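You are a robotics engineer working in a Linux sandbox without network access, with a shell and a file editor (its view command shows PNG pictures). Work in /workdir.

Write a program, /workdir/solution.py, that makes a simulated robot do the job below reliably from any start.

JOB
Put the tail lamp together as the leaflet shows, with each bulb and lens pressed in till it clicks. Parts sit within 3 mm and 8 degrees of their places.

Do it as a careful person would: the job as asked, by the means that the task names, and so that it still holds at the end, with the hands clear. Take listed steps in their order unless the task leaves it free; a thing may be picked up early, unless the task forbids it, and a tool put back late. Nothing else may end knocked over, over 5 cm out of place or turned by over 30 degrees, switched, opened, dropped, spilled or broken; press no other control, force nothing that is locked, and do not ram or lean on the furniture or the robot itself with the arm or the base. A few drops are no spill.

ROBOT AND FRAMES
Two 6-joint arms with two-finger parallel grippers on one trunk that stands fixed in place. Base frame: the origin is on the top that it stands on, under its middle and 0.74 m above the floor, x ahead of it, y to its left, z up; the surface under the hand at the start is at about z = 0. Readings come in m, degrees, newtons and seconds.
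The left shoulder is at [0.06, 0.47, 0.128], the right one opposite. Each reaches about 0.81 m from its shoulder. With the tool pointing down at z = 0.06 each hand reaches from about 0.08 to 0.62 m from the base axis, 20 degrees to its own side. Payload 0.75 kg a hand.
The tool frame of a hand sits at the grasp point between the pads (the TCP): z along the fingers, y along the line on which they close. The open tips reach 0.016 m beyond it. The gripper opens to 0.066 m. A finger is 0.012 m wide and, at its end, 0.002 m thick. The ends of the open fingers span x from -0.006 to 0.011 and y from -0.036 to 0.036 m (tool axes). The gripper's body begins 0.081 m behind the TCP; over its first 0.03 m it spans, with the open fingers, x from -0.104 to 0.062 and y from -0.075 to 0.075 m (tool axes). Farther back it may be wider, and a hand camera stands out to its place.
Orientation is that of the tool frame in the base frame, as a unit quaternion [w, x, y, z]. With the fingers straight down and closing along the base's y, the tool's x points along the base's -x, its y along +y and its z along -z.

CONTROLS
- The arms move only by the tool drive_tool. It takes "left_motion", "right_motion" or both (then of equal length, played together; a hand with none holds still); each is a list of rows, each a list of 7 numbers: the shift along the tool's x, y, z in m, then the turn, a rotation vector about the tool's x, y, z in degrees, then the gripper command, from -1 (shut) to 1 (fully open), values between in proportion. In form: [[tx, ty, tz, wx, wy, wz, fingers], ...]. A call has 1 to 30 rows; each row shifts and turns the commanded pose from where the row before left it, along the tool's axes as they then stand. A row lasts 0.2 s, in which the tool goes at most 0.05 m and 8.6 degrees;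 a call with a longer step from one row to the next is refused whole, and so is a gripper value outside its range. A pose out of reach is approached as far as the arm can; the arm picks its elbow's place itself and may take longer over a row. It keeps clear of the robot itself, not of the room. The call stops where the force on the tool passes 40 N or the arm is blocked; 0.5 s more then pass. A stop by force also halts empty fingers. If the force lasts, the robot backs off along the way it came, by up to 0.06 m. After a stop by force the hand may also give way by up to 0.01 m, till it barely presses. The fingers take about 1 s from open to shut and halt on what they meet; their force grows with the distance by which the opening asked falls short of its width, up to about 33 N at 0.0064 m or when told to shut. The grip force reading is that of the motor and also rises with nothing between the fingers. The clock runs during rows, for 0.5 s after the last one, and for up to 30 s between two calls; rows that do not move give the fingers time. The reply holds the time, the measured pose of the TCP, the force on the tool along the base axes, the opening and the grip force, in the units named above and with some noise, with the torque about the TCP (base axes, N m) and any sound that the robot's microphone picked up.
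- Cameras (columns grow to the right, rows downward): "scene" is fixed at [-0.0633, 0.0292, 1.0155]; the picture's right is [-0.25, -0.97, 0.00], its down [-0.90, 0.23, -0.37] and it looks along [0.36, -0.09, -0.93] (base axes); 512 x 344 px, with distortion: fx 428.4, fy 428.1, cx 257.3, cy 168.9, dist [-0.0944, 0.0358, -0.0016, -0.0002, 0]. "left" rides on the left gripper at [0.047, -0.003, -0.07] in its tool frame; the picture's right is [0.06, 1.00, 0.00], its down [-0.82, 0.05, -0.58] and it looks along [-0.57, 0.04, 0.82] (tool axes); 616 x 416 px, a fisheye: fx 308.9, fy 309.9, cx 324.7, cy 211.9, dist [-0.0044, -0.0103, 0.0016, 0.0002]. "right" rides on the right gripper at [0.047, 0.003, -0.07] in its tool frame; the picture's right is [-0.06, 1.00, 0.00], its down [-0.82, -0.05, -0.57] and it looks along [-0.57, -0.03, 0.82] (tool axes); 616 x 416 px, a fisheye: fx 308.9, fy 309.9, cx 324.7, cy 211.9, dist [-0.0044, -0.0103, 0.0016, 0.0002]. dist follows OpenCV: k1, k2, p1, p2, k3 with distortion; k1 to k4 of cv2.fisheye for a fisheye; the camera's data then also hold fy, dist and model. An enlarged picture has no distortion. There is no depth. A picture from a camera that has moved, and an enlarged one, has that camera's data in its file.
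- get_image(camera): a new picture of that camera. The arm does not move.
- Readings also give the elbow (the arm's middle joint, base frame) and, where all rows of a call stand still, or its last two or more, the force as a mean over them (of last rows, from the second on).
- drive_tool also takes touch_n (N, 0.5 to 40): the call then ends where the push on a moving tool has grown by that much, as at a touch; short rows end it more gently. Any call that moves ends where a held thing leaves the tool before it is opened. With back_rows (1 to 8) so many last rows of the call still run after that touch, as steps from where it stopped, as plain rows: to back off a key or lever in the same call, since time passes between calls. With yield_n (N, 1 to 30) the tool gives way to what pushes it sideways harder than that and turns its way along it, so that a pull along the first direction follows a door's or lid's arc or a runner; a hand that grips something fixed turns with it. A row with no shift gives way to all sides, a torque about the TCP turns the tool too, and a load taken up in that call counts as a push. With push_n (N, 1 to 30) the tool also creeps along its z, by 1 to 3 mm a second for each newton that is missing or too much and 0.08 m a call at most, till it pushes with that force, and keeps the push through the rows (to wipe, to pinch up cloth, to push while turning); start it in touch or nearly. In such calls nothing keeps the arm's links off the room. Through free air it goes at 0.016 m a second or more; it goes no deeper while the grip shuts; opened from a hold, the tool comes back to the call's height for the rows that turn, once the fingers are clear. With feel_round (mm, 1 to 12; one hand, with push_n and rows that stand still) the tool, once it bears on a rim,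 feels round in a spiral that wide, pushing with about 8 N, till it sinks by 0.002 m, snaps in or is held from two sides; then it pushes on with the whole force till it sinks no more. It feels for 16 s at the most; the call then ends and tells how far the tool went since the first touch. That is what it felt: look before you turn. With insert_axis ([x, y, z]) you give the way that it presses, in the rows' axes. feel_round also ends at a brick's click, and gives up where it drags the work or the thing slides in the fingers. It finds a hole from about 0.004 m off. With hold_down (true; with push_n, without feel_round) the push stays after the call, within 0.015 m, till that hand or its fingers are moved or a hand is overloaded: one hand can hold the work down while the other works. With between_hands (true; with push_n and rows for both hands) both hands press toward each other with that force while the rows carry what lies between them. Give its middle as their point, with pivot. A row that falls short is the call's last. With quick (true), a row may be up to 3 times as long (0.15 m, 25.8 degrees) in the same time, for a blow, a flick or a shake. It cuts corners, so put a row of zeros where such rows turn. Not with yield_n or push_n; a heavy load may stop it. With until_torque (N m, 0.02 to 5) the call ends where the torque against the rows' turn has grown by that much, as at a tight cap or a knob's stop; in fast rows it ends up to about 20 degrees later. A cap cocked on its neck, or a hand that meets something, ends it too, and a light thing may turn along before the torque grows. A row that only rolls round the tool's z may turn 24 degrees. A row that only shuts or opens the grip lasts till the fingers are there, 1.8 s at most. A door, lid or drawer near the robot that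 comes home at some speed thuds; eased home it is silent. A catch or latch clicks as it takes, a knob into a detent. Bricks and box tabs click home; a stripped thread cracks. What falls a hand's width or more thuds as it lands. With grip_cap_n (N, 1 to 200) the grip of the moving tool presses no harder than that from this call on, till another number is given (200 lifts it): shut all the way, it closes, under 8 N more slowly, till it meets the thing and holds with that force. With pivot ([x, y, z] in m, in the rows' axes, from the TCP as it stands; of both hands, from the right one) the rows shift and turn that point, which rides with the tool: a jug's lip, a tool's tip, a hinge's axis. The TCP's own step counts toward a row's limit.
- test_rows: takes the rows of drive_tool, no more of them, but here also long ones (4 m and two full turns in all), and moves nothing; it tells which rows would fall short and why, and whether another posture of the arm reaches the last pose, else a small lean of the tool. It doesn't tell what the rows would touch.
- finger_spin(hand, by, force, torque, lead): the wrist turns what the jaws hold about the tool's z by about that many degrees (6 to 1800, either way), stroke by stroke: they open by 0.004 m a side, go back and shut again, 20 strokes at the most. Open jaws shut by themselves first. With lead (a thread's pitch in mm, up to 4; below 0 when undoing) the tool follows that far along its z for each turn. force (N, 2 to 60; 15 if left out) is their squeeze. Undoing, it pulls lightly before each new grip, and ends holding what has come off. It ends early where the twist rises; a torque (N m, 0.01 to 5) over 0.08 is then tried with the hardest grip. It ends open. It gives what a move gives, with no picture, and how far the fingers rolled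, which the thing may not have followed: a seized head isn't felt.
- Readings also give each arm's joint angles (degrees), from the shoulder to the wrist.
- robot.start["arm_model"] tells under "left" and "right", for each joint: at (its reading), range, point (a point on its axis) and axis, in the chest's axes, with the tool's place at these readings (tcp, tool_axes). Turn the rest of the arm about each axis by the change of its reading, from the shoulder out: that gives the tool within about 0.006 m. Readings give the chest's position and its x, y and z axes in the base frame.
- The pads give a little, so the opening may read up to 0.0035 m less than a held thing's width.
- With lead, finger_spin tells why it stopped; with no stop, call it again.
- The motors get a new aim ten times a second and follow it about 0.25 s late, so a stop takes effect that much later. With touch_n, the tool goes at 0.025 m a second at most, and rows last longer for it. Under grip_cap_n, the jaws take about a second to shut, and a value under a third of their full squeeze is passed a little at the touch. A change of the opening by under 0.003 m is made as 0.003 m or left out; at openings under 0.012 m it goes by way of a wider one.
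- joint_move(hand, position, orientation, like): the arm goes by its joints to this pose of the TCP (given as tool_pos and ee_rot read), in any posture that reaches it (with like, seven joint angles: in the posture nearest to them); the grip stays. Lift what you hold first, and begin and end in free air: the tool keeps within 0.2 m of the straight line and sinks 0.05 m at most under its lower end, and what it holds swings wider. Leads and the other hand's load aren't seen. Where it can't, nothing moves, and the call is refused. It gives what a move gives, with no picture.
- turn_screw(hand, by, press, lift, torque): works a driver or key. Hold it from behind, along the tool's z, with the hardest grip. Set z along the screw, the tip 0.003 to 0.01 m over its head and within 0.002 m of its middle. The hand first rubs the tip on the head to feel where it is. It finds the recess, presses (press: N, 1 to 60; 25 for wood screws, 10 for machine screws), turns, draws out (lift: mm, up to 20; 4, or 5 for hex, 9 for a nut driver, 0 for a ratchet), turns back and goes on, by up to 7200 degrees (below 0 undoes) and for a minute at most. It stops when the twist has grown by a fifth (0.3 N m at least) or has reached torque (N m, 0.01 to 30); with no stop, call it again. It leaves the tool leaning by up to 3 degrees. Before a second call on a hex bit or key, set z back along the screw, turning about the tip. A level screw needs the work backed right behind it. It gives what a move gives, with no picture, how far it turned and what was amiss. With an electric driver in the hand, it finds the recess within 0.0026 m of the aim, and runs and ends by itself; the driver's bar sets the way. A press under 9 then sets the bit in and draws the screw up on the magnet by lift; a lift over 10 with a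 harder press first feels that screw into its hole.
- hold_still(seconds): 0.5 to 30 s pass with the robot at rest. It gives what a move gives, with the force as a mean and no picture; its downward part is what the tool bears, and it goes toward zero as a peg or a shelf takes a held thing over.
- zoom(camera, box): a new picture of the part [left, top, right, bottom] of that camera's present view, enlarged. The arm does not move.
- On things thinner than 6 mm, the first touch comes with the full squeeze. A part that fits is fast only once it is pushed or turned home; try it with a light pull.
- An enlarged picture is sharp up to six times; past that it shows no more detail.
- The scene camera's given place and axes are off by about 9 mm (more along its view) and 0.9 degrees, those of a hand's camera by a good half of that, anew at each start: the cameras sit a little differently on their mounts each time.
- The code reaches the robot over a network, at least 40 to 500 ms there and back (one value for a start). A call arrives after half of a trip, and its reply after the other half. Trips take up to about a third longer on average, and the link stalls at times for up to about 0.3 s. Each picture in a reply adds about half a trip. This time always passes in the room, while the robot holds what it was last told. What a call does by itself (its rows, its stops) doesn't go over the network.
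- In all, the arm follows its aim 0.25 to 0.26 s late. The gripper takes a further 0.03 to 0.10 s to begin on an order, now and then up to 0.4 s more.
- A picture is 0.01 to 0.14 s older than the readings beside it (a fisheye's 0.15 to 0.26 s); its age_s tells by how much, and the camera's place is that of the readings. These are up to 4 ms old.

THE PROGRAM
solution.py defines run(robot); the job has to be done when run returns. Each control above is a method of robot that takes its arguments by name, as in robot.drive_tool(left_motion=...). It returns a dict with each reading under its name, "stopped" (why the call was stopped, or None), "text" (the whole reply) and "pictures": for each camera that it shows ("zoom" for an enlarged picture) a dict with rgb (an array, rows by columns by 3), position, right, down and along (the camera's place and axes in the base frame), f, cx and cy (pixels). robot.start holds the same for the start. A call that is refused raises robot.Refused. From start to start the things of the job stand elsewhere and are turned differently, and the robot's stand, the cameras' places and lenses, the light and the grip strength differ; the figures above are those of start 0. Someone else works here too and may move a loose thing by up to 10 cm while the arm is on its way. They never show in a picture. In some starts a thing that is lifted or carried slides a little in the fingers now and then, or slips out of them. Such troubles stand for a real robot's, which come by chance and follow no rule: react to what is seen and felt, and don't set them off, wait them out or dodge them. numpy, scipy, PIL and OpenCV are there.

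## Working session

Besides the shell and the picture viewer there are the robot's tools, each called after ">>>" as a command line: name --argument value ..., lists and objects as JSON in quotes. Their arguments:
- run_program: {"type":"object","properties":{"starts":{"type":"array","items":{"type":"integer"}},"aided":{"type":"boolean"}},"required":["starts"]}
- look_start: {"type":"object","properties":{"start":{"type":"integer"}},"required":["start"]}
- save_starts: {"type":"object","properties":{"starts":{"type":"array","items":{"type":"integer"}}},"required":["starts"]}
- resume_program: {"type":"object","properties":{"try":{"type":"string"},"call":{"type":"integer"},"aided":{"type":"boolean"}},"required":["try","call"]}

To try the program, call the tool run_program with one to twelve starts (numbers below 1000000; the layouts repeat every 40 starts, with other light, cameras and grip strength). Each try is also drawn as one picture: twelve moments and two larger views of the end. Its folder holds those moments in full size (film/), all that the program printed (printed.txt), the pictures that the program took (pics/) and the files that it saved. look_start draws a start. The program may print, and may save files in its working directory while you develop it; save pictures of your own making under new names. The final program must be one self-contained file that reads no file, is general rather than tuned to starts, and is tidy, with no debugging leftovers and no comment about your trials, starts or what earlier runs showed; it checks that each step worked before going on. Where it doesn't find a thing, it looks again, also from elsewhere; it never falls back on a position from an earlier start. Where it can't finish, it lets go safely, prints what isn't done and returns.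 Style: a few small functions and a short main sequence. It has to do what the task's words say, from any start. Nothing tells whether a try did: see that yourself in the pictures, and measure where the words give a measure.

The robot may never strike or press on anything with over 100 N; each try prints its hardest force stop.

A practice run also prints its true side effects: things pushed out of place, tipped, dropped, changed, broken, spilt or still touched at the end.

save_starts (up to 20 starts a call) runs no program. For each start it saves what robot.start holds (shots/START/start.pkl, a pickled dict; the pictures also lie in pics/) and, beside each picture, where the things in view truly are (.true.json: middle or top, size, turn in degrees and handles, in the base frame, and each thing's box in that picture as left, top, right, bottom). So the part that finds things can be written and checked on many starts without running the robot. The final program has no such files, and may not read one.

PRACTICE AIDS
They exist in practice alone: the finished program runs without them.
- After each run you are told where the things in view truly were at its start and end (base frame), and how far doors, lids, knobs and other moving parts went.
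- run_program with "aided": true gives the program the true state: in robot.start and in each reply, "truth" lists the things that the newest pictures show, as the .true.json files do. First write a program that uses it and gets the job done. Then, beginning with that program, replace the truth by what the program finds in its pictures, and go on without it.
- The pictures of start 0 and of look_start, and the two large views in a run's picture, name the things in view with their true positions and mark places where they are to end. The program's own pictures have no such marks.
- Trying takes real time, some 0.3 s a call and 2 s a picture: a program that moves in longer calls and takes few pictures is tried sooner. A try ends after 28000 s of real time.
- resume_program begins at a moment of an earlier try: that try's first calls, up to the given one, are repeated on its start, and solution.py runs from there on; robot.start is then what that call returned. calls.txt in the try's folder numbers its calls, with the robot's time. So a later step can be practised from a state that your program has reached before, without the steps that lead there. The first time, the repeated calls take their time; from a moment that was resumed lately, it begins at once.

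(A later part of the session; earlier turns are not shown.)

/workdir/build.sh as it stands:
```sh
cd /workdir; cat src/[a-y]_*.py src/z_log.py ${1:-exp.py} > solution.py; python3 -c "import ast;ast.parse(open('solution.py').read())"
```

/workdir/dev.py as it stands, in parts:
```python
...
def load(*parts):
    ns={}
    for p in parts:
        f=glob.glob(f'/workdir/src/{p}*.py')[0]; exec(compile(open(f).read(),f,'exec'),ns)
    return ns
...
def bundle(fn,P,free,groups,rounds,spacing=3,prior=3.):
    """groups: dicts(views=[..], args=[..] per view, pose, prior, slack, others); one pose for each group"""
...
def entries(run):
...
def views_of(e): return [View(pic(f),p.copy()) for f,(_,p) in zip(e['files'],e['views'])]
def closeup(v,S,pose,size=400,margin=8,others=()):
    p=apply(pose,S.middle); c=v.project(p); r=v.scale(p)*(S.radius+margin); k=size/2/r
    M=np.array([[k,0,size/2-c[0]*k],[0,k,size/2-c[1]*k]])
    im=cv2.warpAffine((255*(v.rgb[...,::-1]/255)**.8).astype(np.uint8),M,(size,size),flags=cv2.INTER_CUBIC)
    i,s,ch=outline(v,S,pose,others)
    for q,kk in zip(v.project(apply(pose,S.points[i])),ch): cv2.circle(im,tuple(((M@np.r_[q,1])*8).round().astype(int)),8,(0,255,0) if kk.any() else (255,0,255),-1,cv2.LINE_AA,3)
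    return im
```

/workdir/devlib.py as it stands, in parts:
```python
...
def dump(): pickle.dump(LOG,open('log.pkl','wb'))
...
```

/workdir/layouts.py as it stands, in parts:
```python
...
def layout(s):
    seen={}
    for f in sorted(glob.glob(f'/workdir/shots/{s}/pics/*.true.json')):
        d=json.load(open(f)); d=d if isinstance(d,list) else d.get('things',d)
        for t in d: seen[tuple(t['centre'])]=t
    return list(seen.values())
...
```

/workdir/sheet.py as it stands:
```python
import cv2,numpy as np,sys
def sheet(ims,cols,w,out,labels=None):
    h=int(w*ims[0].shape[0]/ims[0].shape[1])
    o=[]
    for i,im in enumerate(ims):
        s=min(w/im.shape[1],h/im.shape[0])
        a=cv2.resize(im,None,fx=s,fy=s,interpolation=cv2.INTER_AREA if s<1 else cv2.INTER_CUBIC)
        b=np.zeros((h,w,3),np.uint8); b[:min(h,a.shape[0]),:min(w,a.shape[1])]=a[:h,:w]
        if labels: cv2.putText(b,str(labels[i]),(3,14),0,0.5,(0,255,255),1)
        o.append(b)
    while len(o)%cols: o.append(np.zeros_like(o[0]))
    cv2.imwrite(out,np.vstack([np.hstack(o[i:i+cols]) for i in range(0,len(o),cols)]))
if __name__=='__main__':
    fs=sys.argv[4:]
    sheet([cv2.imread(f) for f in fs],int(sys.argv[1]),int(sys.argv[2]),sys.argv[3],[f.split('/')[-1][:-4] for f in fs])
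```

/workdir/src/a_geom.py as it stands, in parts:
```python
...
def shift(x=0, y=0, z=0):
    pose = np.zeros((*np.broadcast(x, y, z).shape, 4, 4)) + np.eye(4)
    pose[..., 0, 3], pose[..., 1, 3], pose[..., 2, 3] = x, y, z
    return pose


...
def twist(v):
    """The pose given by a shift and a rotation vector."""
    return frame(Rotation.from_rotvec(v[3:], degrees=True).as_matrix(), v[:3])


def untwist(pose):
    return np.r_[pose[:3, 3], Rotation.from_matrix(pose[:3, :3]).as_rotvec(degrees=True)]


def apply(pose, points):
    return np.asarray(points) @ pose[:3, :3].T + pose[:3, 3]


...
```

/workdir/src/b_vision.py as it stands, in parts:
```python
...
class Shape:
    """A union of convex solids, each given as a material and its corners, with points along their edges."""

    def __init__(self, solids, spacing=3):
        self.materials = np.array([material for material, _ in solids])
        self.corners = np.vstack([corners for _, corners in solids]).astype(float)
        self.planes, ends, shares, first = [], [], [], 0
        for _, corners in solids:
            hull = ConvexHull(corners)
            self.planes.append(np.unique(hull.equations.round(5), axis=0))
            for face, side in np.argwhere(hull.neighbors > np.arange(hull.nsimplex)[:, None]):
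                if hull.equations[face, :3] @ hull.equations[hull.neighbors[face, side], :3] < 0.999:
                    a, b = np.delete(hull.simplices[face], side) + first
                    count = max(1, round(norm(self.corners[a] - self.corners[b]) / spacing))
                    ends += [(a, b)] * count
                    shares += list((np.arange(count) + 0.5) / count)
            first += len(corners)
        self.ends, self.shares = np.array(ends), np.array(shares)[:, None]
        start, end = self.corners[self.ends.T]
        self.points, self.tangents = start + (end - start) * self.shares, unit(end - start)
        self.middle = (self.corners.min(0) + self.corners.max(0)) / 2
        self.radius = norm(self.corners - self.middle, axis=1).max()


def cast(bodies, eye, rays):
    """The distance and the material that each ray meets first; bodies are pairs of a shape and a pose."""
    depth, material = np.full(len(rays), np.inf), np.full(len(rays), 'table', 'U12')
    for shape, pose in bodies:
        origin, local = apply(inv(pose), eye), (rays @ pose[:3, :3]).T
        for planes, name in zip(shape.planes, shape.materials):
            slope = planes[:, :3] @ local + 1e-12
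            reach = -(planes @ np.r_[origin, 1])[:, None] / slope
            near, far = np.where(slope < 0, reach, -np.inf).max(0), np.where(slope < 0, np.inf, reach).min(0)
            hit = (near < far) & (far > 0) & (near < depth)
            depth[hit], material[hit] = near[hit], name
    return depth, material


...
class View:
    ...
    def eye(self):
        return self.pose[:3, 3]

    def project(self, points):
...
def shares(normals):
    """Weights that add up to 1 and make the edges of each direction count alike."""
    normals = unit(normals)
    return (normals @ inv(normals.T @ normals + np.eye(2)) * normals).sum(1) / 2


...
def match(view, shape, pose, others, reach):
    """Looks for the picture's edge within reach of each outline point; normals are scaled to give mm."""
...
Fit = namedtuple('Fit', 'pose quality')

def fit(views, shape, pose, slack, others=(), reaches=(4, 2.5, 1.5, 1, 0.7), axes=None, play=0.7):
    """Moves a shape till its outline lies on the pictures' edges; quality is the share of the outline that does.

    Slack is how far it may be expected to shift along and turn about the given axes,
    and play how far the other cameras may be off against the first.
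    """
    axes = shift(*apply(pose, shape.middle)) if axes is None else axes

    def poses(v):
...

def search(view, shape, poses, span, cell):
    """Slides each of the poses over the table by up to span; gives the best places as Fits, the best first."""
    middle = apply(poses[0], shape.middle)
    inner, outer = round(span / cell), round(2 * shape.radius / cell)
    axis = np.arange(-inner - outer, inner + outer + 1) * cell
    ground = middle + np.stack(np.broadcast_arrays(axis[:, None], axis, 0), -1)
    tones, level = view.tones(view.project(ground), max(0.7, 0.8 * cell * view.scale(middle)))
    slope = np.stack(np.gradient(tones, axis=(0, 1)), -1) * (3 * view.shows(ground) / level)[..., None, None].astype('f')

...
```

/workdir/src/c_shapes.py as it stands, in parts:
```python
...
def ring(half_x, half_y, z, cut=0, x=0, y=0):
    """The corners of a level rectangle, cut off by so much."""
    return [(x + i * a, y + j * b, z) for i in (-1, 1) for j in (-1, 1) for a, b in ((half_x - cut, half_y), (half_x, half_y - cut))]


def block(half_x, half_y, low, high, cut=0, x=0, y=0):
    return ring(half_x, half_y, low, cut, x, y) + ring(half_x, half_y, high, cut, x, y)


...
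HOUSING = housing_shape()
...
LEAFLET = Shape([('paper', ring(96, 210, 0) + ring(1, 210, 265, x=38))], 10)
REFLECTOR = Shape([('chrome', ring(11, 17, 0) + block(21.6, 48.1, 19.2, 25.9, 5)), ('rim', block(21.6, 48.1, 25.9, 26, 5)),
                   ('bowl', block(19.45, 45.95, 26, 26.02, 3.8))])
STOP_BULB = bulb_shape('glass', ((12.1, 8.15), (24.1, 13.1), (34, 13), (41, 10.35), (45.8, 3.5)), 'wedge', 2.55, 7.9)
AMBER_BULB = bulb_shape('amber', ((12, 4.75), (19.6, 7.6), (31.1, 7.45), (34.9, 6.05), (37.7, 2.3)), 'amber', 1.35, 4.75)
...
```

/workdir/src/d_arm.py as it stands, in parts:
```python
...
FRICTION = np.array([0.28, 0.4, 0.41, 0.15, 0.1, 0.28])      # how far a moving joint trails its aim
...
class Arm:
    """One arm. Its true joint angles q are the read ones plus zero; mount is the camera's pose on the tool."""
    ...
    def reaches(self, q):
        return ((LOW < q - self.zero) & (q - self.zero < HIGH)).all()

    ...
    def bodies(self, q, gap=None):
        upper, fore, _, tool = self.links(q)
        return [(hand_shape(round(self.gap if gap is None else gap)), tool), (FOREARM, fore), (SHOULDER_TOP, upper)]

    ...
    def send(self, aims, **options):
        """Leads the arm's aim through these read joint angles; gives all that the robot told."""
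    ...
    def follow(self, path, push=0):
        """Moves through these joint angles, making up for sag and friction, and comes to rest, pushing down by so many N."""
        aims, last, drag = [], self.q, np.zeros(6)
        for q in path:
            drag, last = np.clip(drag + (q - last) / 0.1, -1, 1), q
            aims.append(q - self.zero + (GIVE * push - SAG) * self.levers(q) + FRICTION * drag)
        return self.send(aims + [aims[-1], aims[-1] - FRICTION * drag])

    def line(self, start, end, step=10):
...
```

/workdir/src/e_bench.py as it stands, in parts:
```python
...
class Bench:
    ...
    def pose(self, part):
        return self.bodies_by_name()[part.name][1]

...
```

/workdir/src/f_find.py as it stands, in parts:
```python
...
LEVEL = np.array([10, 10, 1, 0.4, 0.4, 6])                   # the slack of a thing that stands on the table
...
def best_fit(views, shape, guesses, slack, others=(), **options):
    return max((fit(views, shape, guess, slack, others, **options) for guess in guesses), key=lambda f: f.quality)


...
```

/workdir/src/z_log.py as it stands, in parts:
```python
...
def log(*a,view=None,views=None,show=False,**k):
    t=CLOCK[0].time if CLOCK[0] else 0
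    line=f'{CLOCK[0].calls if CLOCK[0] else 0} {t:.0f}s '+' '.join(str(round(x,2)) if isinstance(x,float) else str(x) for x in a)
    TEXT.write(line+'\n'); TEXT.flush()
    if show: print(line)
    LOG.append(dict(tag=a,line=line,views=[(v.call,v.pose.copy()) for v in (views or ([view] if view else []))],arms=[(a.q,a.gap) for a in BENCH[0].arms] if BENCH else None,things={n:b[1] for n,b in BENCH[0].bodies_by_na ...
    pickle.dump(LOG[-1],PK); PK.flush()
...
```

View /workdir/v/a.png

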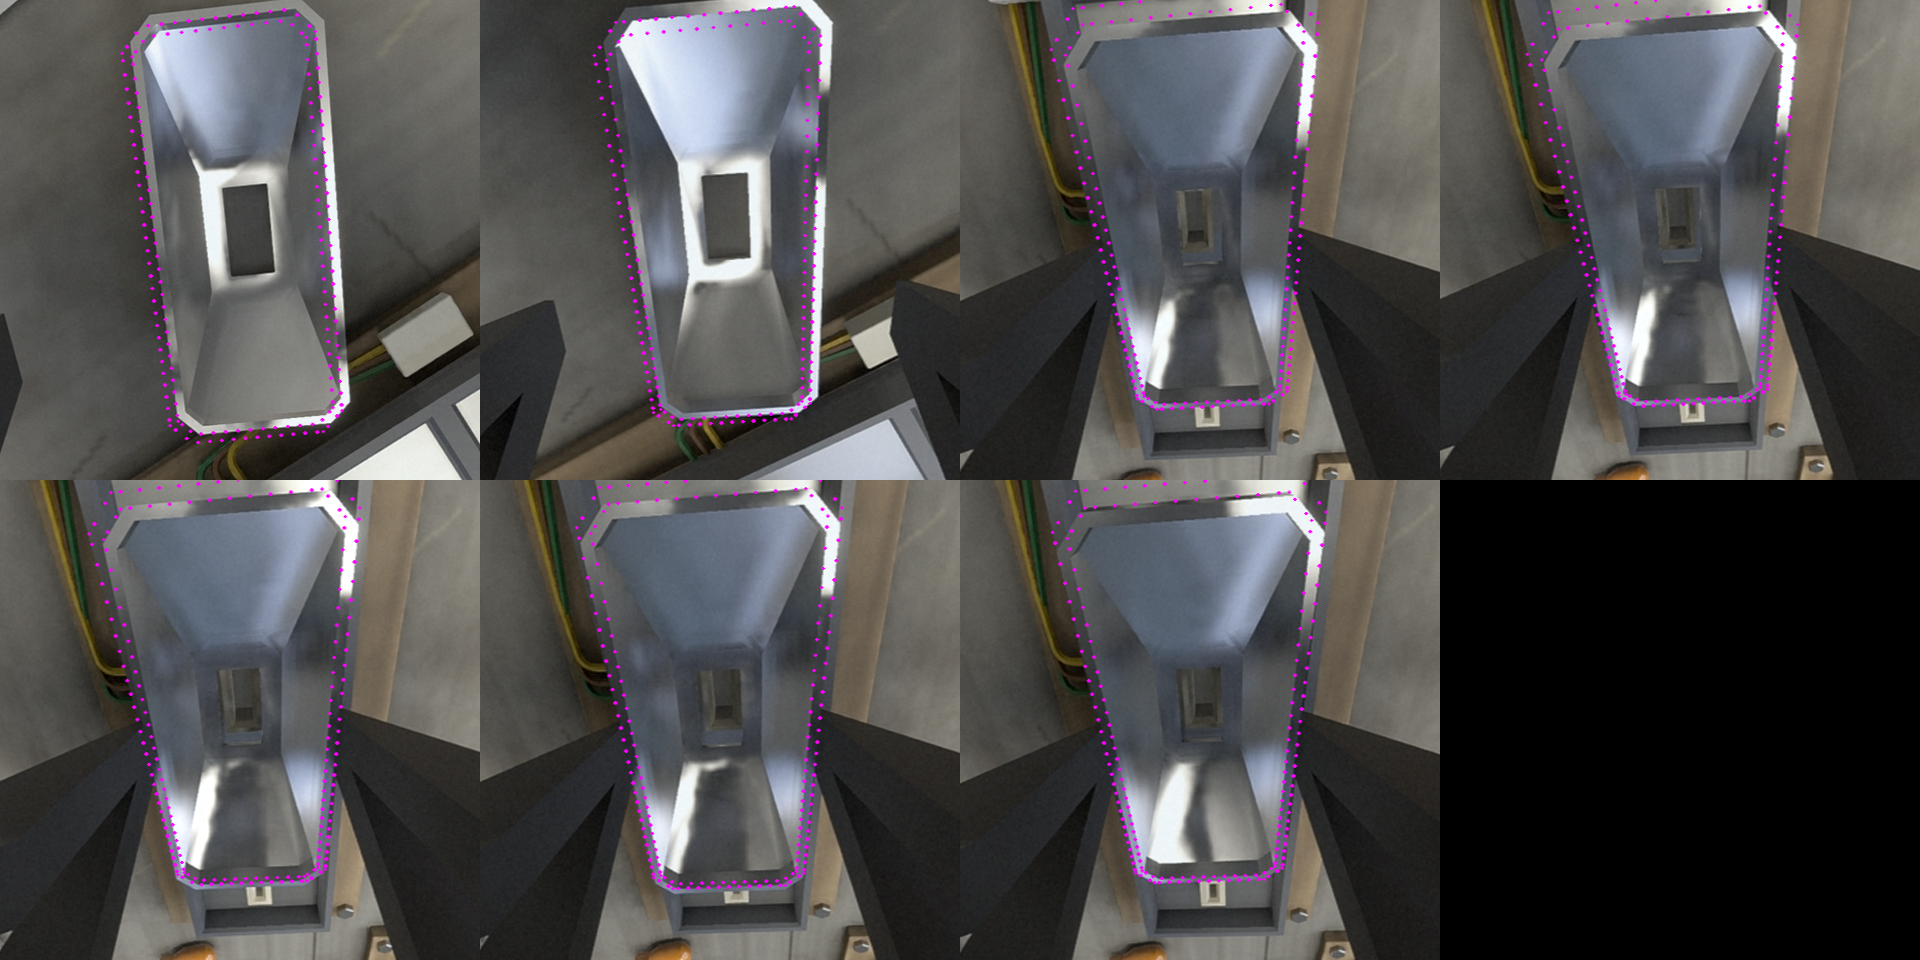

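```bash
cd /workdir && cat layouts.py; cat t17.py; ls shots | tr '\n' ' '; cat > t21.py <<'E'
import json,glob,numpy as np
for s in range(40):
    T=json.load(open(glob.glob(f'shots/{s}/pics/*scene*.true.json')[0])); T=T if isinstance(T,list) else T['things']
    if s==0: print([t['name'] for t in T]); print([t for t in T if 'leaflet' in t['name']])
    g=lambda k:[t for t in T if k in t['name']]
    h=g('housing'); l=g('leaflet')
    if h and l: print(s,np.round(np.array(h[0]['centre'][:2])*1000),h[0]['yaw'],np.round((np.array(l[0]['centre'])-h[0]['centre'])[:2]*1000),l[0]['yaw'],end=' | ')
E
python3 t21.py
```

```text
import glob,json
# true layouts from the saved starts (development only)
def layout(s):
    seen={}
    for f in sorted(glob.glob(f'/workdir/shots/{s}/pics/*.true.json')):
        d=json.load(open(f)); d=d if isinstance(d,list) else d.get('things',d)
        for t in d: seen[tuple(t['centre'])]=t
    return list(seen.values())
def true_things(T):
    out={}
    for t in T:
        if t['name']=='leaflet': out['leaflet']=LEAFLET,shift(t['centre'][0]*1000,t['centre'][1]*1000)@turn('z',t['yaw']+90)
    for key in ('reflector','stop bulb','amber bulb','stop lens','indicator lens'):
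        for part,t in zip([p for p in PARTS if key in p.name],sorted([t for t in T if key in t['name']],key=lambda t:-t['centre'][1])):
            c=np.array(t['centre'])*1000
            if part.is_bulb: pose=shift(*c)@turn('z',t['yaw']+(260 if 'stop' in key else 270))@turn('x',t['tilt'])@shift(*-part.shape.middle)
            else: pose=shift(*c[:2])@turn('z',t['yaw']+90)
            out[part.name]=part.shape,pose
    return out
import os; os.environ['PARTS']='a b c d e'
from dev import *
SH={'lamp reflector':REFLECTOR,'stop bulb':STOP_BULB,'amber bulb':AMBER_BULB,'stop lens':STOP_LENS,'indicator lens':INDICATOR_LENS}
# survey test on the tiles
for s in (0,1,3,7):
    L=entries(f'012_start{s}'); T=L[0]['data']; tiles=[(e['tag'][1:3],views_of(e)[0]) for e in L if e['tag'][0]=='tile']
    lf=[t for t in T if t['name']=='leaflet'][0]; LF=(LEAFLET,shift(lf['centre'][0]*1000,lf['centre'][1]*1000)@turn('z',lf['yaw']+90))
    for n,S in SH.items():
        t0=time.time(); c=[]
        base=shift(z=S.corners[:,0].max())@turn('x',90)@shift(*-S.middle) if 'bulb' in n else np.eye(4)
        for xy,v in tiles:
            for g in search(v,S,[shift(*xy)@turn('z',a)@base for a in (range(0,360,15) if 'bulb' in n else range(0,90 if 'indi' in n else 180,6))],190,1.3 if 'bulb' in n else 2):
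                p=apply(g.pose,S.middle)
                if np.isfinite(cast([LF],v.eye,unit(p-v.eye)[None])[0][0]): continue
                d=min(norm(p-np.array(t['centre'])*1000) for t in T if t['name']==n)
                c.append((g.quality,p,d,g.pose,v))
        c.sort(key=lambda c:-c[0]); k=[]
        for x in c:
            if all(norm(x[1]-y[1])>S.radius for y in k): k.append(x)
        print(s,n,' '.join(f"{q:.2f}/{fit([v],S,P,LEVEL,reaches=(3,2,1.5)).quality:.2f}({d:.0f})" for q,p,d,P,v in k[:5]),round(time.time()-t0,1))
0 1 10 11 12 13 14 15 16 17 18 19 2 20 21 22 23 24 25 26 27 28 29 3 30 31 32 33 34 35 36 37 38 39 4 5 6 7 8 9 ['lamp reflector', 'stop bulb', 'amber bulb', 'amber bulb', 'stop lens', 'indicator lens', 'indicator lens', 'leaflet']
[{'name': 'leaflet', 'centre': [0.569, 0.014, 0.133], 'size': [0.42, 0.193, 0.265], 'yaw': -91.0, 'tilt': 0, 'foot_top_z': [0.0, 0.265], 'box': [96, 1, 287, 147]}]
```

```bash
cd /workdir && cat t19.py | head -30; cat > t21.py <<'E'
import os; os.environ['PARTS']='a b c d e'
from dev import *
exec(open('layouts.py').read())
F=pickle.load(open('fix.pkl','rb')); print(type(F), list(F[0]) if isinstance(F[0],dict) else len(F[0]))
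for s in range(40):
    T=layout(s); l=[t for t in T if t['name']=='leaflet'][0]
    f=F[s]; h=(f['housing'] if isinstance(f,dict) else f[0]); h=h[1] if isinstance(h,tuple) and len(h)==2 else h
    print(s,h[:2,3].round(),(np.array(l['centre'][:2])*1000-h[:2,3]).round(),l['yaw'],l['size'][:2], 'maxx',max(round(t['centre'][0]*1000-h[0,3]) for t in T if t is not l))
E
python3 t21.py
```

```text
import os; os.environ['PARTS']='a b c d e f g'
from dev import *
exec(open('layouts.py').read())
NS['log']=lambda *a,**k:None
class R: pass
F=pickle.load(open('fix.pkl','rb')); ims=[];lab=[]
for s in range(40):
    r=R(); r.start=pickle.load(open(f'shots/{s}/start.pkl','rb')); b=Bench(r)
    b.things=true_things(layout(s)); b.things['housing']=HOUSING,F[s][0]; b.things['rack']=RACK,F[s][1]
    for part in PARTS:
        if part.name not in b.things: continue
        pose=b.pose(part); holds,costs=grasps(part,pose); st=np.array([strain(a,pose@holds,part.opening) for a in b.arms])
        best=(-99,None); idx=np.argwhere(np.isfinite(st))
        for a,g in idx:
            arm=b.arms[a]; tool=pose@holds[g]
            if np.isfinite(crowding(b,arm,part,tool,part.opening)): best=None; break
            path=arm.ik(np.array([tool @ shift(z=-BACK), tool @ shift(z=-BACK / 3), tool, shift(z=BACK / 2) @ tool])); B=[body for q in path for body in arm.bodies(q,part.opening)]
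            c=min((clearance(B,[o],6),n) for n,o in [('room',(ROOM,np.eye(4))),*b.things.items()] if n!=part.name); best=max(best,c)
        if best is not None:
            m=b.middle(part); print(s,part.name,m.round(),'yaw',round(heading(pose[:,2 if part.is_bulb else 1])),len(idx),best[1],round(best[0],1))
            v=b.scene; c=v.project(m); M=np.array([[3.5,0,150-c[0]*3.5],[0,3.5,150-c[1]*3.5]])
            ims.append(cv2.warpAffine(v.rgb[...,::-1].astype(np.uint8),M,(300,300),flags=cv2.INTER_CUBIC)); lab.append(f'{s} {part.name} {best[1]}')
        b.put(part,b.seats(part,part.seat)[0])
sheet(ims,6,300,'v/a.png',lab)
<class 'dict'> 2
0 [312.  25.] [257. -11.] -91.0 [0.42, 0.193] maxx 125
1 [318.  29.] [226.  -6.] -95.0 [0.42, 0.193] maxx 154
2 [329.  10.] [249.  48.] -91.0 [0.42, 0.193] maxx 97
3 [278. -28.] [250.  19.] -89.0 [0.42, 0.193] maxx 102
4 [214. -23.] [257.   9.] -93.0 [0.42, 0.193] maxx 89
5 [303.  35.] [268.  16.] -90.0 [0.42, 0.193] maxx 113
6 [314.  24.] [262.  12.] -89.0 [0.42, 0.193] maxx 90
7 [271. -19.] [236. -21.] -87.0 [0.42, 0.193] maxx 109
8 [317.  38.] [223. -88.] -102.0 [0.42, 0.193] maxx 177
9 [266. -28.] [267.   5.] -90.0 [0.42, 0.193] maxx 102
10 [327.  30.] [249.  81.] -92.0 [0.42, 0.193] maxx 43
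11 [324.  14.] [247.  -2.] -92.0 [0.42, 0.193] maxx 112
12 [323.  31.] [251.  -1.] -90.0 [0.42, 0.193] maxx 101
13 [304.  33.] [265. -37.] -87.0 [0.42, 0.193] maxx 102
14 [324.  36.] [238.  67.] -95.0 [0.42, 0.193] maxx 109
15 [218. -85.] [256.  15.] -90.0 [0.42, 0.193] maxx 102
16 [309.  16.] [255.  -2.] -92.0 [0.42, 0.193] maxx 104
17 [222.  26.] [254. -25.] -91.0 [0.42, 0.193] maxx 175
18 [318.  22.] [255.  23.] -89.0 [0.42, 0.193] maxx 72
19 [215. -26.] [259.   6.] -90.0 [0.42, 0.193] maxx 207
20 [296.  45.] [278. -76.] -89.0 [0.42, 0.193] maxx 113
21 [346.  22.] [221.  -3.] -89.0 [0.42, 0.193] maxx 38
22 [221. -96.] [246.  10.] -94.0 [0.42, 0.193] maxx 87
23 [255. -29.] [240.  56.] -91.0 [0.42, 0.193] maxx 124
24 [325.  37.] [255.  -7.] -90.0 [0.42, 0.193] maxx 107
25 [299.  17.] [251. -88.] -90.0 [0.42, 0.193] maxx 105
26 [227.  23.] [251. -47.] -91.0 [0.42, 0.193] maxx 115
27 [179.  23.] [245.   7.] -90.0 [0.42, 0.193] maxx 92
28 [323.  31.] [243.  26.] -88.0 [0.42, 0.193] maxx 104
29 [260. -32.] [267.   1.] -90.0 [0.42, 0.193] maxx 128
30 [264. -11.] [239. -61.] -94.0 [0.42, 0.193] maxx 54
31 [202. -64.] [272.  -6.] -90.0 [0.42, 0.193] maxx 128
32 [278.   2.] [246. -43.] -91.0 [0.42, 0.193] maxx 180
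33 [313.  34.] [267. 109.] -90.0 [0.42, 0.193] maxx 116
34 [273.  -3.] [251. -17.] -90.0 [0.42, 0.193] maxx 94
35 [218.  32.] [ 259. -120.] -88.0 [0.42, 0.193] maxx 87
36 [300.  49.] [274. -19.] -90.0 [0.42, 0.193] maxx 114
37 [319.  39.] [254.  41.] -92.0 [0.42, 0.193] maxx 96
38 [282.  25.] [201.  43.] -93.0 [0.42, 0.193] maxx 66
39 [272.  -2.] [246. -59.] -92.0 [0.42, 0.193] maxx 100
```

```bash
cd /workdir && python3 - <<'E'
import re
p='src/b_vision.py'; s=open(p).read()
s=s.replace('''    """A union of convex solids, each given as a material and its corners, with points along their edges."""
''','''    """A union of convex solids, each given as a material and its corners, with points along their edges.

    Solids whose material is 'hollow' are cut out of the others instead, from the outside in.
    """
''')
old=s[s.index("        for planes, name in zip(shape.planes, shape.materials):"):s.index("    return depth, material")]
new='''        spans = []
        for planes, name in zip(shape.planes, shape.materials):
            slope = planes[:, :3] @ local + 1e-12
            reach = -(planes @ np.r_[origin, 1])[:, None] / slope
            spans.append((np.where(slope < 0, reach, -np.inf).max(0), np.where(slope < 0, np.inf, reach).min(0), name))
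        hollows = [span for span in spans if span[2] == 'hollow']
        for near, far, name in spans[:len(spans) - len(hollows)]:
            wall = near
            for enter, leave, _ in hollows:
                wall = np.where((enter < wall) & (wall < leave), leave, wall)
            hit = (wall < far) & (far > 0) & (wall < depth)
            depth[hit], material[hit] = wall[hit], np.where(wall > near, 'hollow', name)[hit]
'''
s=s.replace(old,new); open(p,'w').write(s)
E
cat > t22.py <<'E'
import os; os.environ['PARTS']='a b c d e f g'
from dev import *
def fn(P):
    return [('chrome', ring(11, 17, 0) + block(P['ox'],P['oy'], 19.2, 25.9, P['oc'])), ('rim', block(P['ox'],P['oy'], 25.9, 26, P['oc'])),
      ('hollow', ring(9.5,15.5,2)+block(P['ix'],P['iy'],21,26.02,P['ic'])),('hollow',block(P['hx'],P['hy'],-.02,2.02))]
P=dict(ox=21.6,oy=48.1,oc=5,ix=19.45,iy=45.95,ic=3.8,hx=6.3,hy=12)
S=Shape(fn(P),2); G=[]; ims=[]
for run in ('014_start6','014_start29'):
  for e in entries(run):
    if e['tag'][0] in('examined','pregrasp','measured') and e['tag'][1]=='reflector':
        v=views_of(e)[0]; arms=[]
        class R: pass
        for (q,gap),side in zip(e['arms'],(1,-1)):
            a=Arm.__new__(Arm); a.side=side; a.gap=gap; arms+=a.bodies(q)
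        v.arms=arms; oth=[(HOUSING,e['things']['housing'])]
        sl=LEVEL if e['tag'][0]!='measured' else np.array([3,3,3,3,3,3.])
        t0=time.time(); one=fit([v],S,e['pose'],sl,oth)
        f=best_fit([v],S,[e['pose']@shift(x,y) for x in(-2.5,0,2.5) for y in(-2.5,0,2.5)],sl,oth)
        print(e['line'][:40],round(one.quality,2),round(f.quality,2),untwist(inv(e['pose'])@f.pose),round(time.time()-t0,1))
        G.append(dict(views=[v],prior=f.pose,slack=sl,others=[oth]))
P=bundle(fn,P,list(P),G,(1.5,1,.7,.5),2)
S=Shape(fn(P),2)
ims=[closeup(g['views'][0],S,g['pose'],480,others=g['views'][0].arms+g['others'][0]) for g in G][:12]
im=np.vstack([np.hstack((ims+[ims[0]*0]*4)[i:i+4]) for i in range(0,len(ims),4)])
cv2.imwrite('v/a.png',im)
E
python3 t22.py
```

```text
42 95s examined reflector 0.63 [401.1  - 0.69 0.98 [-2.1  -2.08  0.07  0.   -0.04  0.02] 1.1
45 100s pregrasp reflector 0.67 0.64 [-0 0.61 0.96 [-2.13 -2.08  0.03  0.02  0.01 -0.  ] 1.1
58 120s measured reflector 0.52 [ 0.6 -2 0.69 0.94 [ 0.07  2.73 -2.2   0.01 -0.1  -1.08] 1.1
63 127s measured reflector 0.53 [-0.  -1 0.59 0.71 [-0.15 -1.99  0.07 -0.16  0.4  -0.08] 1.0
68 133s measured reflector 0.51 [ 0.2 -2 0.7 0.95 [ 0.26  3.   -1.54  1.86 -1.   -1.03] 1.0
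73 139s measured reflector 0.71 [ 0.3 -1 0.75 0.95 [ 0.22  2.13 -0.01 -0.02 -0.58 -0.04] 1.0
82 153s measured reflector 0.67 [-0.1 -3 0.72 0.95 [ 0.08  1.94 -0.6  -1.44 -0.28  0.05] 0.9
42 86s examined reflector 0.98 [308.1 28 0.96 0.96 [-0.07  0.01  0.05  0.06  0.02  0.19] 1.0
45 90s pregrasp reflector 0.99 0.99 [-0. 0.97 0.97 [ 0.05  0.01  0.02  0.01 -0.08  0.05] 1.0
55 106s measured reflector 0.92 [ 0.   1 0.95 0.95 [ 0.01  0.    0.02 -0.   -0.07 -0.01] 0.9
60 112s measured reflector 0.83 [-0.6  0 0.62 0.76 [-1.67  1.65 -0.98 -1.06 -0.07  0.02] 0.9
65 117s measured reflector 0.85 [-0.6  0 0.86 0.86 [-0.17 -0.02 -0.05  0.02  0.01 -0.3 ] 0.9
70 123s measured reflector 0.93 [-1.   0 0.74 0.79 [ 0.18  2.85  0.16 -0.63 -0.53  0.04] 0.7
0.5 q 0.891 res 0.069 ox=21.60(0.06) oy=48.16(0.14) oc=5.00(0.04) ix=19.50(0.06) iy=46.08(0.14) ic=4.00(0.07) hx=6.02(0.06) hy=11.79(0.11)
```

View /workdir/v/a.png

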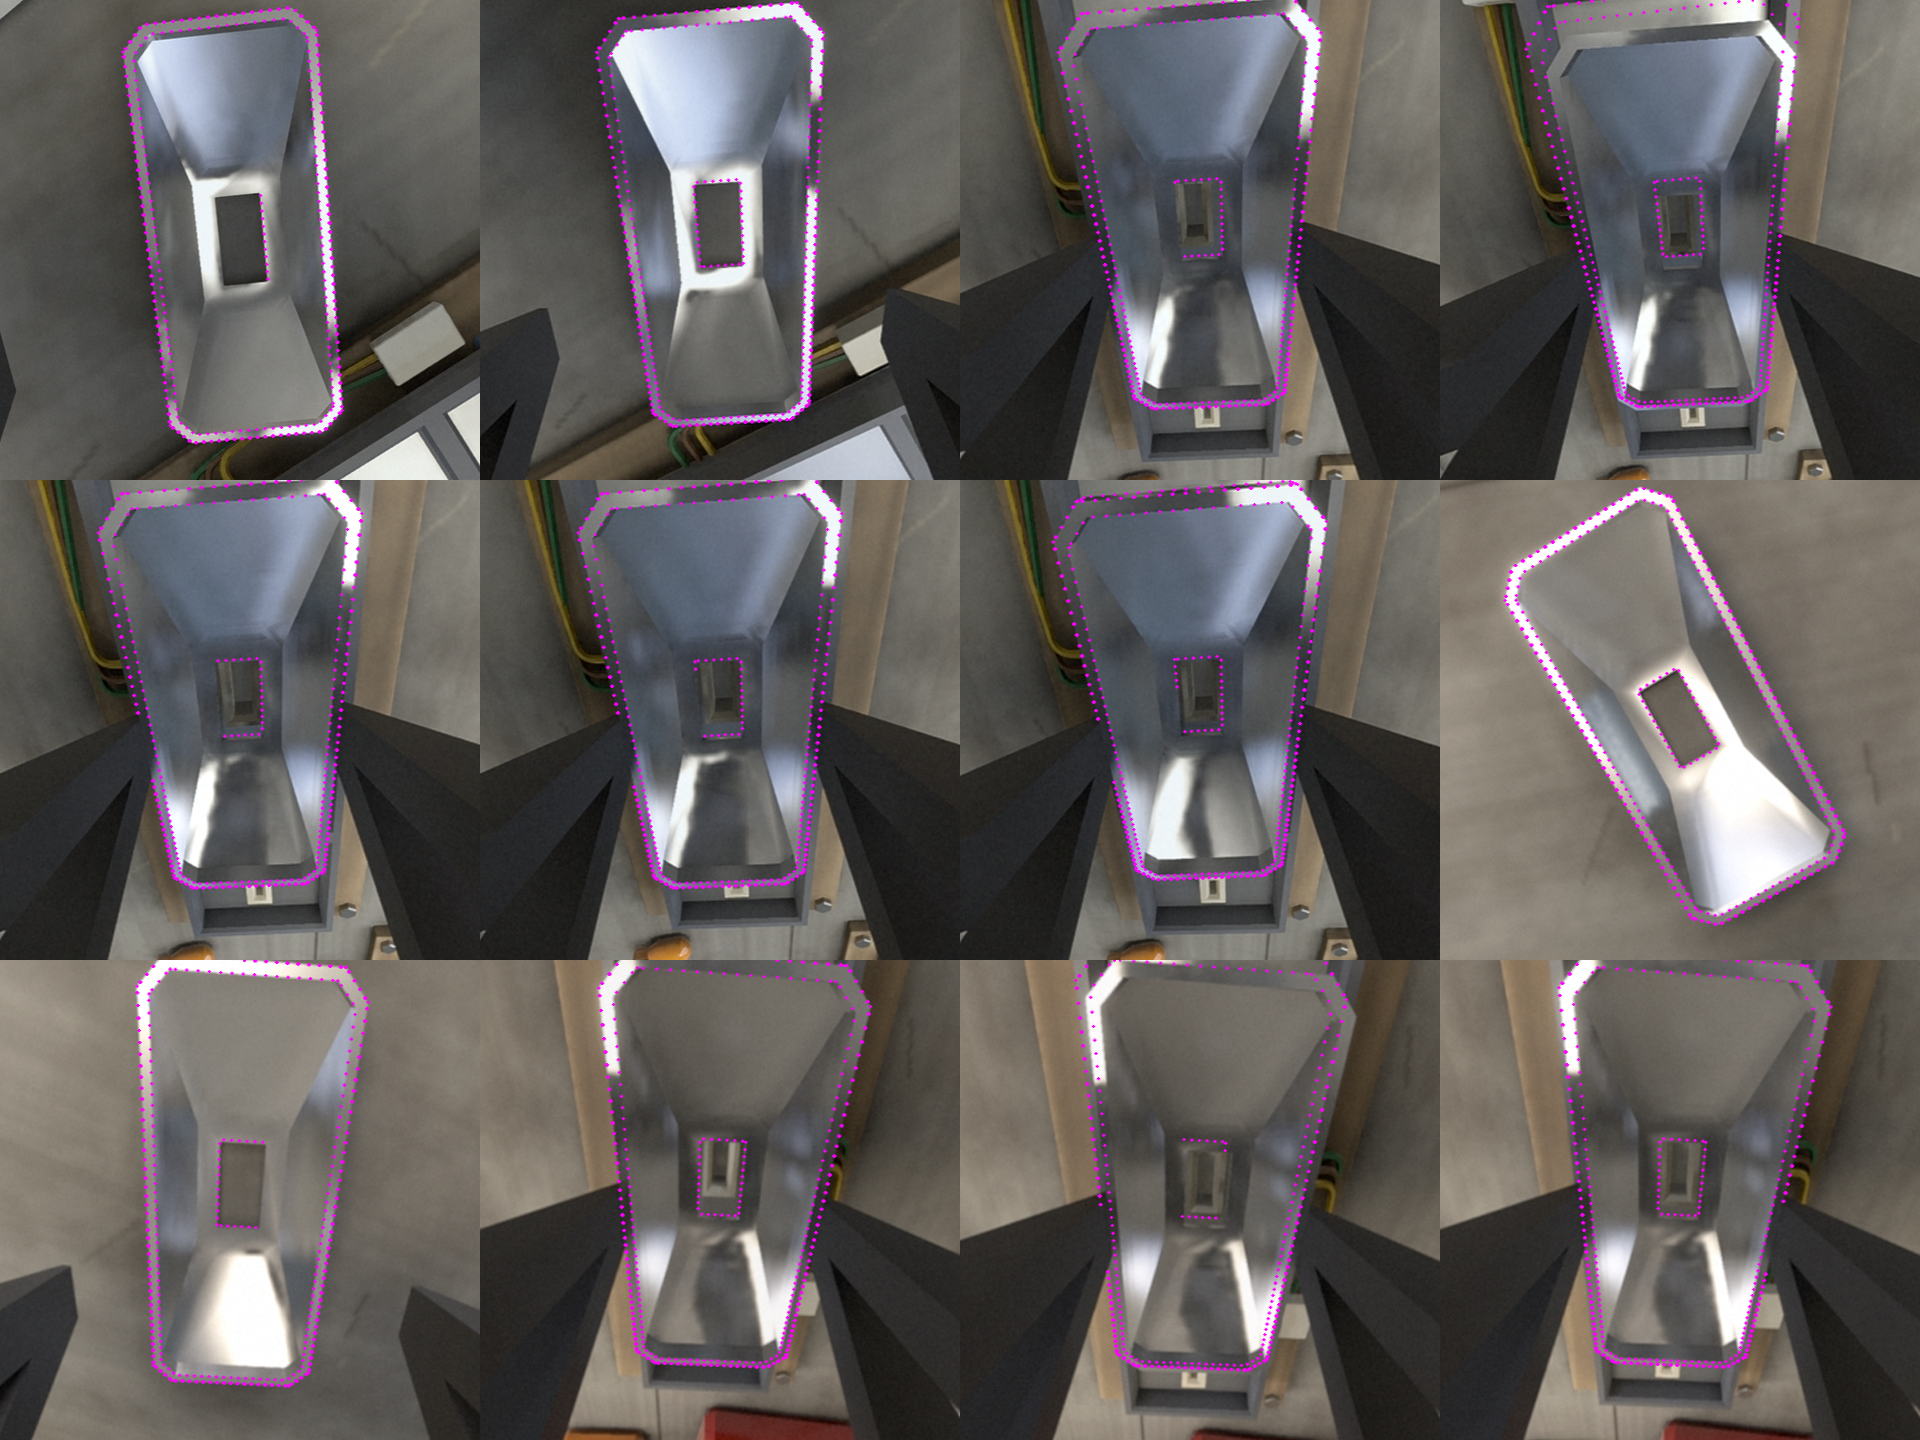

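```bash
cd /workdir && python3 - <<'E'
p='src/b_vision.py'; s=open(p).read()
old=s[s.index("def fit(views"):s.index("def search(")]
new='''def fit(views, shape, pose, slack, others=(), reaches=(4, 2.5, 1.5, 1, 0.7), axes=None, play=0.7, tries=0):
    """Moves a shape till its outline lies on the pictures' edges; quality is the share of the outline that does.

    Slack is how far it may be expected to shift along and turn about the given axes, and play how far the other
    cameras may be off against the first. Further tries start from poses round the given one, with a shorter reach.
    """
    axes = shift(*apply(pose, shape.middle)) if axes is None else axes

    def poses(v):
        moved = axes @ twist(v[:6] * slack) @ inv(axes) @ pose
        return [moved] + [shift(*view.pose[:3, :2] @ off * play) @ moved for view, off in zip(views[1:], v[6:].reshape(-1, 2))]

    def misfits(v, matches):
        return np.concatenate([((view.project(apply(seen, shape.points[m.index])) - m.goal) * m.normal).sum(1)
                               for view, seen, m in zip(views, poses(v), matches)])

    def descend(v, reaches):
        for reach in reaches:
            matches = [match(view, shape, seen, others, reach) for view, seen in zip(views, poses(v))]
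            weight = np.concatenate([m.weight * min(1, 60 / (1 + len(m.index))) for m in matches])
            if len(weight) < 12:
                return 0 * v, 0
            for _ in range(3):
                error = misfits(v, matches)
                slope = np.array([misfits(v + e, matches) - error for e in np.eye(len(v)) * 1e-5]) * 1e5
                pull = slope * weight / (1 + (error / (0.4 * reach)) ** 2) ** 2 / (0.4 * reach) ** 2
                v = v - np.linalg.solve(pull @ slope.T + np.eye(len(v)), pull @ error + v)
        share = np.concatenate([shares(m.normal) * m.weight for m in matches]) / len(views)
        return v, float(share @ (abs(misfits(v, matches)) < 0.4 * reach))

    starts = np.zeros((tries + 1, 4 + 2 * len(views)))
    starts[2:, :6] = np.random.default_rng(0).normal(0, np.minimum(0.6, 2 / slack), starts[2:, :6].shape)
    results = [descend(start, reaches[min(n, 1):]) for n, start in enumerate(starts)]
    v, quality = max(results, key=lambda result: result[1] - 0.01 * result[0] @ result[0])
    return Fit(poses(v)[0], quality)


'''
s=s.replace(old,new); open(p,'w').write(s)
p='src/c_shapes.py'; s=open(p).read()
old=s[s.index("REFLECTOR = "):s.index("STOP_BULB =")]
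new='''REFLECTOR = Shape([('chrome', ring(11, 17, 0) + block(21.6, 48.1, 19.2, 25.9, 5)), ('rim', block(21.6, 48.1, 25.9, 26, 5)),
                   ('hollow', ring(9.5, 15.5, 2) + block(19.5, 46, 21, 26.02, 4)), ('hollow', block(6, 11.8, -0.02, 2.02))], 2.5)
'''
s=s.replace(old,new); open(p,'w').write(s)
p='src/d_arm.py'; s=open(p).read()
s=s.replace("""        return self.send(aims + [aims[-1], aims[-1] - FRICTION * drag])
""","""        told = self.send(aims + [aims[-1], aims[-1] - FRICTION * drag])
        log('moved', self.name, push, goal=path[-1] - self.zero, read=self.read, aim=self.aim, drag=drag, force=self.reply[self.name + '_force'])
        return told
""")
open(p,'w').write(s)
p='src/z_log.py'; s=open(p).read()
s=s.replace("""    t=CLOCK[0].time if CLOCK[0] else 0
""","""    t=CLOCK[0].time if CLOCK[0] else 0
    a=tuple(str(x) if isinstance(x,Exception) else x for x in a)
    if a[0]=='moved': pickle.dump(dict(tag=a,line=f'{CLOCK[0].calls} moved',views=[],**k),PK); return
""")
open(p,'w').write(s)
E
cat > t22.py <<'E'
import os; os.environ['PARTS']='a b c d e f g'
from dev import *
S=REFLECTOR
for run in ('014_start6','014_start29'):
  for e in entries(run):
    if e['tag'][0] in('examined','pregrasp','measured') and e['tag'][1]=='reflector':
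        v=views_of(e)[0]; arms=[]
        for (q,gap),side in zip(e['arms'],(1,-1)):
            a=Arm.__new__(Arm); a.side=side; a.gap=gap; arms+=a.bodies(q)
        v.arms=arms; oth=[(HOUSING,e['things']['housing'])]
        sl=LEVEL if e['tag'][0]!='measured' else np.array([3,3,3,3,3,3.])
        out=[]
        for R,n in (((4,2.5,1.5,1,.7),12),((4,2,1.3,.8,.5),12),((4,1.5,1,.6),12),((4,1.5,1,.6),30)):
            t0=time.time(); f=fit([v],S,e['pose'],sl,oth,R,tries=n); out.append(f"{f.quality:.2f} {untwist(inv(e['pose'])@f.pose)[:3].round(1)} {time.time()-t0:.1f}")
        print(e['line'][:25],' | '.join(out))
E
python3 t22.py
```

```text
42 95s examined reflector 0.81 [-2.1  1.3 -0.1] 0.8 | 0.78 [-2.1  1.4 -0. ] 0.7 | 0.82 [-2.1  1.4 -0. ] 0.5 | 0.82 [-2.1  1.4 -0. ] 1.5
45 100s pregrasp reflecto 0.72 [-0.  -2.1 -0. ] 0.9 | 0.69 [-2.1 -0.   0. ] 0.9 | 0.69 [-2.1 -0.  -0. ] 0.7 | 0.69 [-2.1 -0.  -0. ] 1.6
58 120s measured reflecto 0.77 [ 0.2 -0.4  0.3] 0.8 | 0.64 [ 0.3 -0.2  0.2] 0.8 | 0.68 [ 0.2 -0.8 -0.5] 0.6 | 0.76 [ 0.1  3.4 -2.1] 1.5
63 127s measured reflecto 0.71 [-0.4 -2.4  2.5] 0.9 | 0.64 [-0.4 -2.4  2.5] 0.9 | 0.67 [-0.5 -2.4  2.6] 0.6 | 0.77 [ 0.6  1.6 -0.7] 1.5
68 133s measured reflecto 0.81 [ 0.4  2.1 -0.1] 0.8 | 0.74 [ 0.4  2.1 -0.1] 0.8 | 0.79 [ 0.4  2.  -0.1] 0.6 | 0.79 [ 0.4  2.  -0.1] 1.3
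73 139s measured reflecto 0.95 [ 0.3  2.1 -0.1] 0.9 | 0.93 [ 0.3  2.1 -0.1] 0.9 | 0.94 [ 0.3  2.2 -0.1] 0.6 | 0.94 [ 0.3  2.2 -0.1] 1.5
82 153s measured reflecto 0.84 [ 0.1  1.7 -0.6] 0.7 | 0.69 [ 0.  -0.6 -0.4] 0.6 | 0.75 [0.1 0.  0. ] 0.4 | 0.91 [ 0.1  2.  -0.6] 1.2
42 86s examined reflector 0.99 [-0.  0. -0.] 0.9 | 0.98 [-0.  0. -0.] 0.9 | 0.98 [-0.  0. -0.] 0.7 | 0.98 [-0.  0. -0.] 1.5
45 90s pregrasp reflector 0.98 [-0. -0.  0.] 0.8 | 0.97 [-0.  0.  0.] 0.8 | 0.97 [-0. -0. -0.] 0.6 | 0.97 [-0. -0. -0.] 1.3
55 106s measured reflecto 0.94 [-0.  0. -0.] 0.8 | 0.89 [-0.  0. -0.] 0.8 | 0.93 [0.1 0.  0. ] 0.6 | 0.93 [0.1 0.  0. ] 1.5
60 112s measured reflecto 0.85 [0.1 0.  0. ] 0.8 | 0.83 [-0.2  0.1  0. ] 0.8 | 0.86 [0. 0. 0.] 0.6 | 0.86 [0. 0. 0.] 1.3
65 117s measured reflecto 0.86 [ 0.  -0.  -0.1] 0.9 | 0.84 [-0.  -0.  -0.1] 0.9 | 0.85 [ 0.  -0.  -0.1] 0.6 | 0.85 [ 0.  -0.  -0.1] 1.5
70 123s measured reflecto 0.92 [-0.1 -0.1 -0.1] 0.7 | 0.89 [-0.1 -0.1 -0.1] 0.7 | 0.91 [-0.1 -0.1 -0.1] 0.5 | 0.91 [-0.1 -0.1 -0.1] 1.0
```

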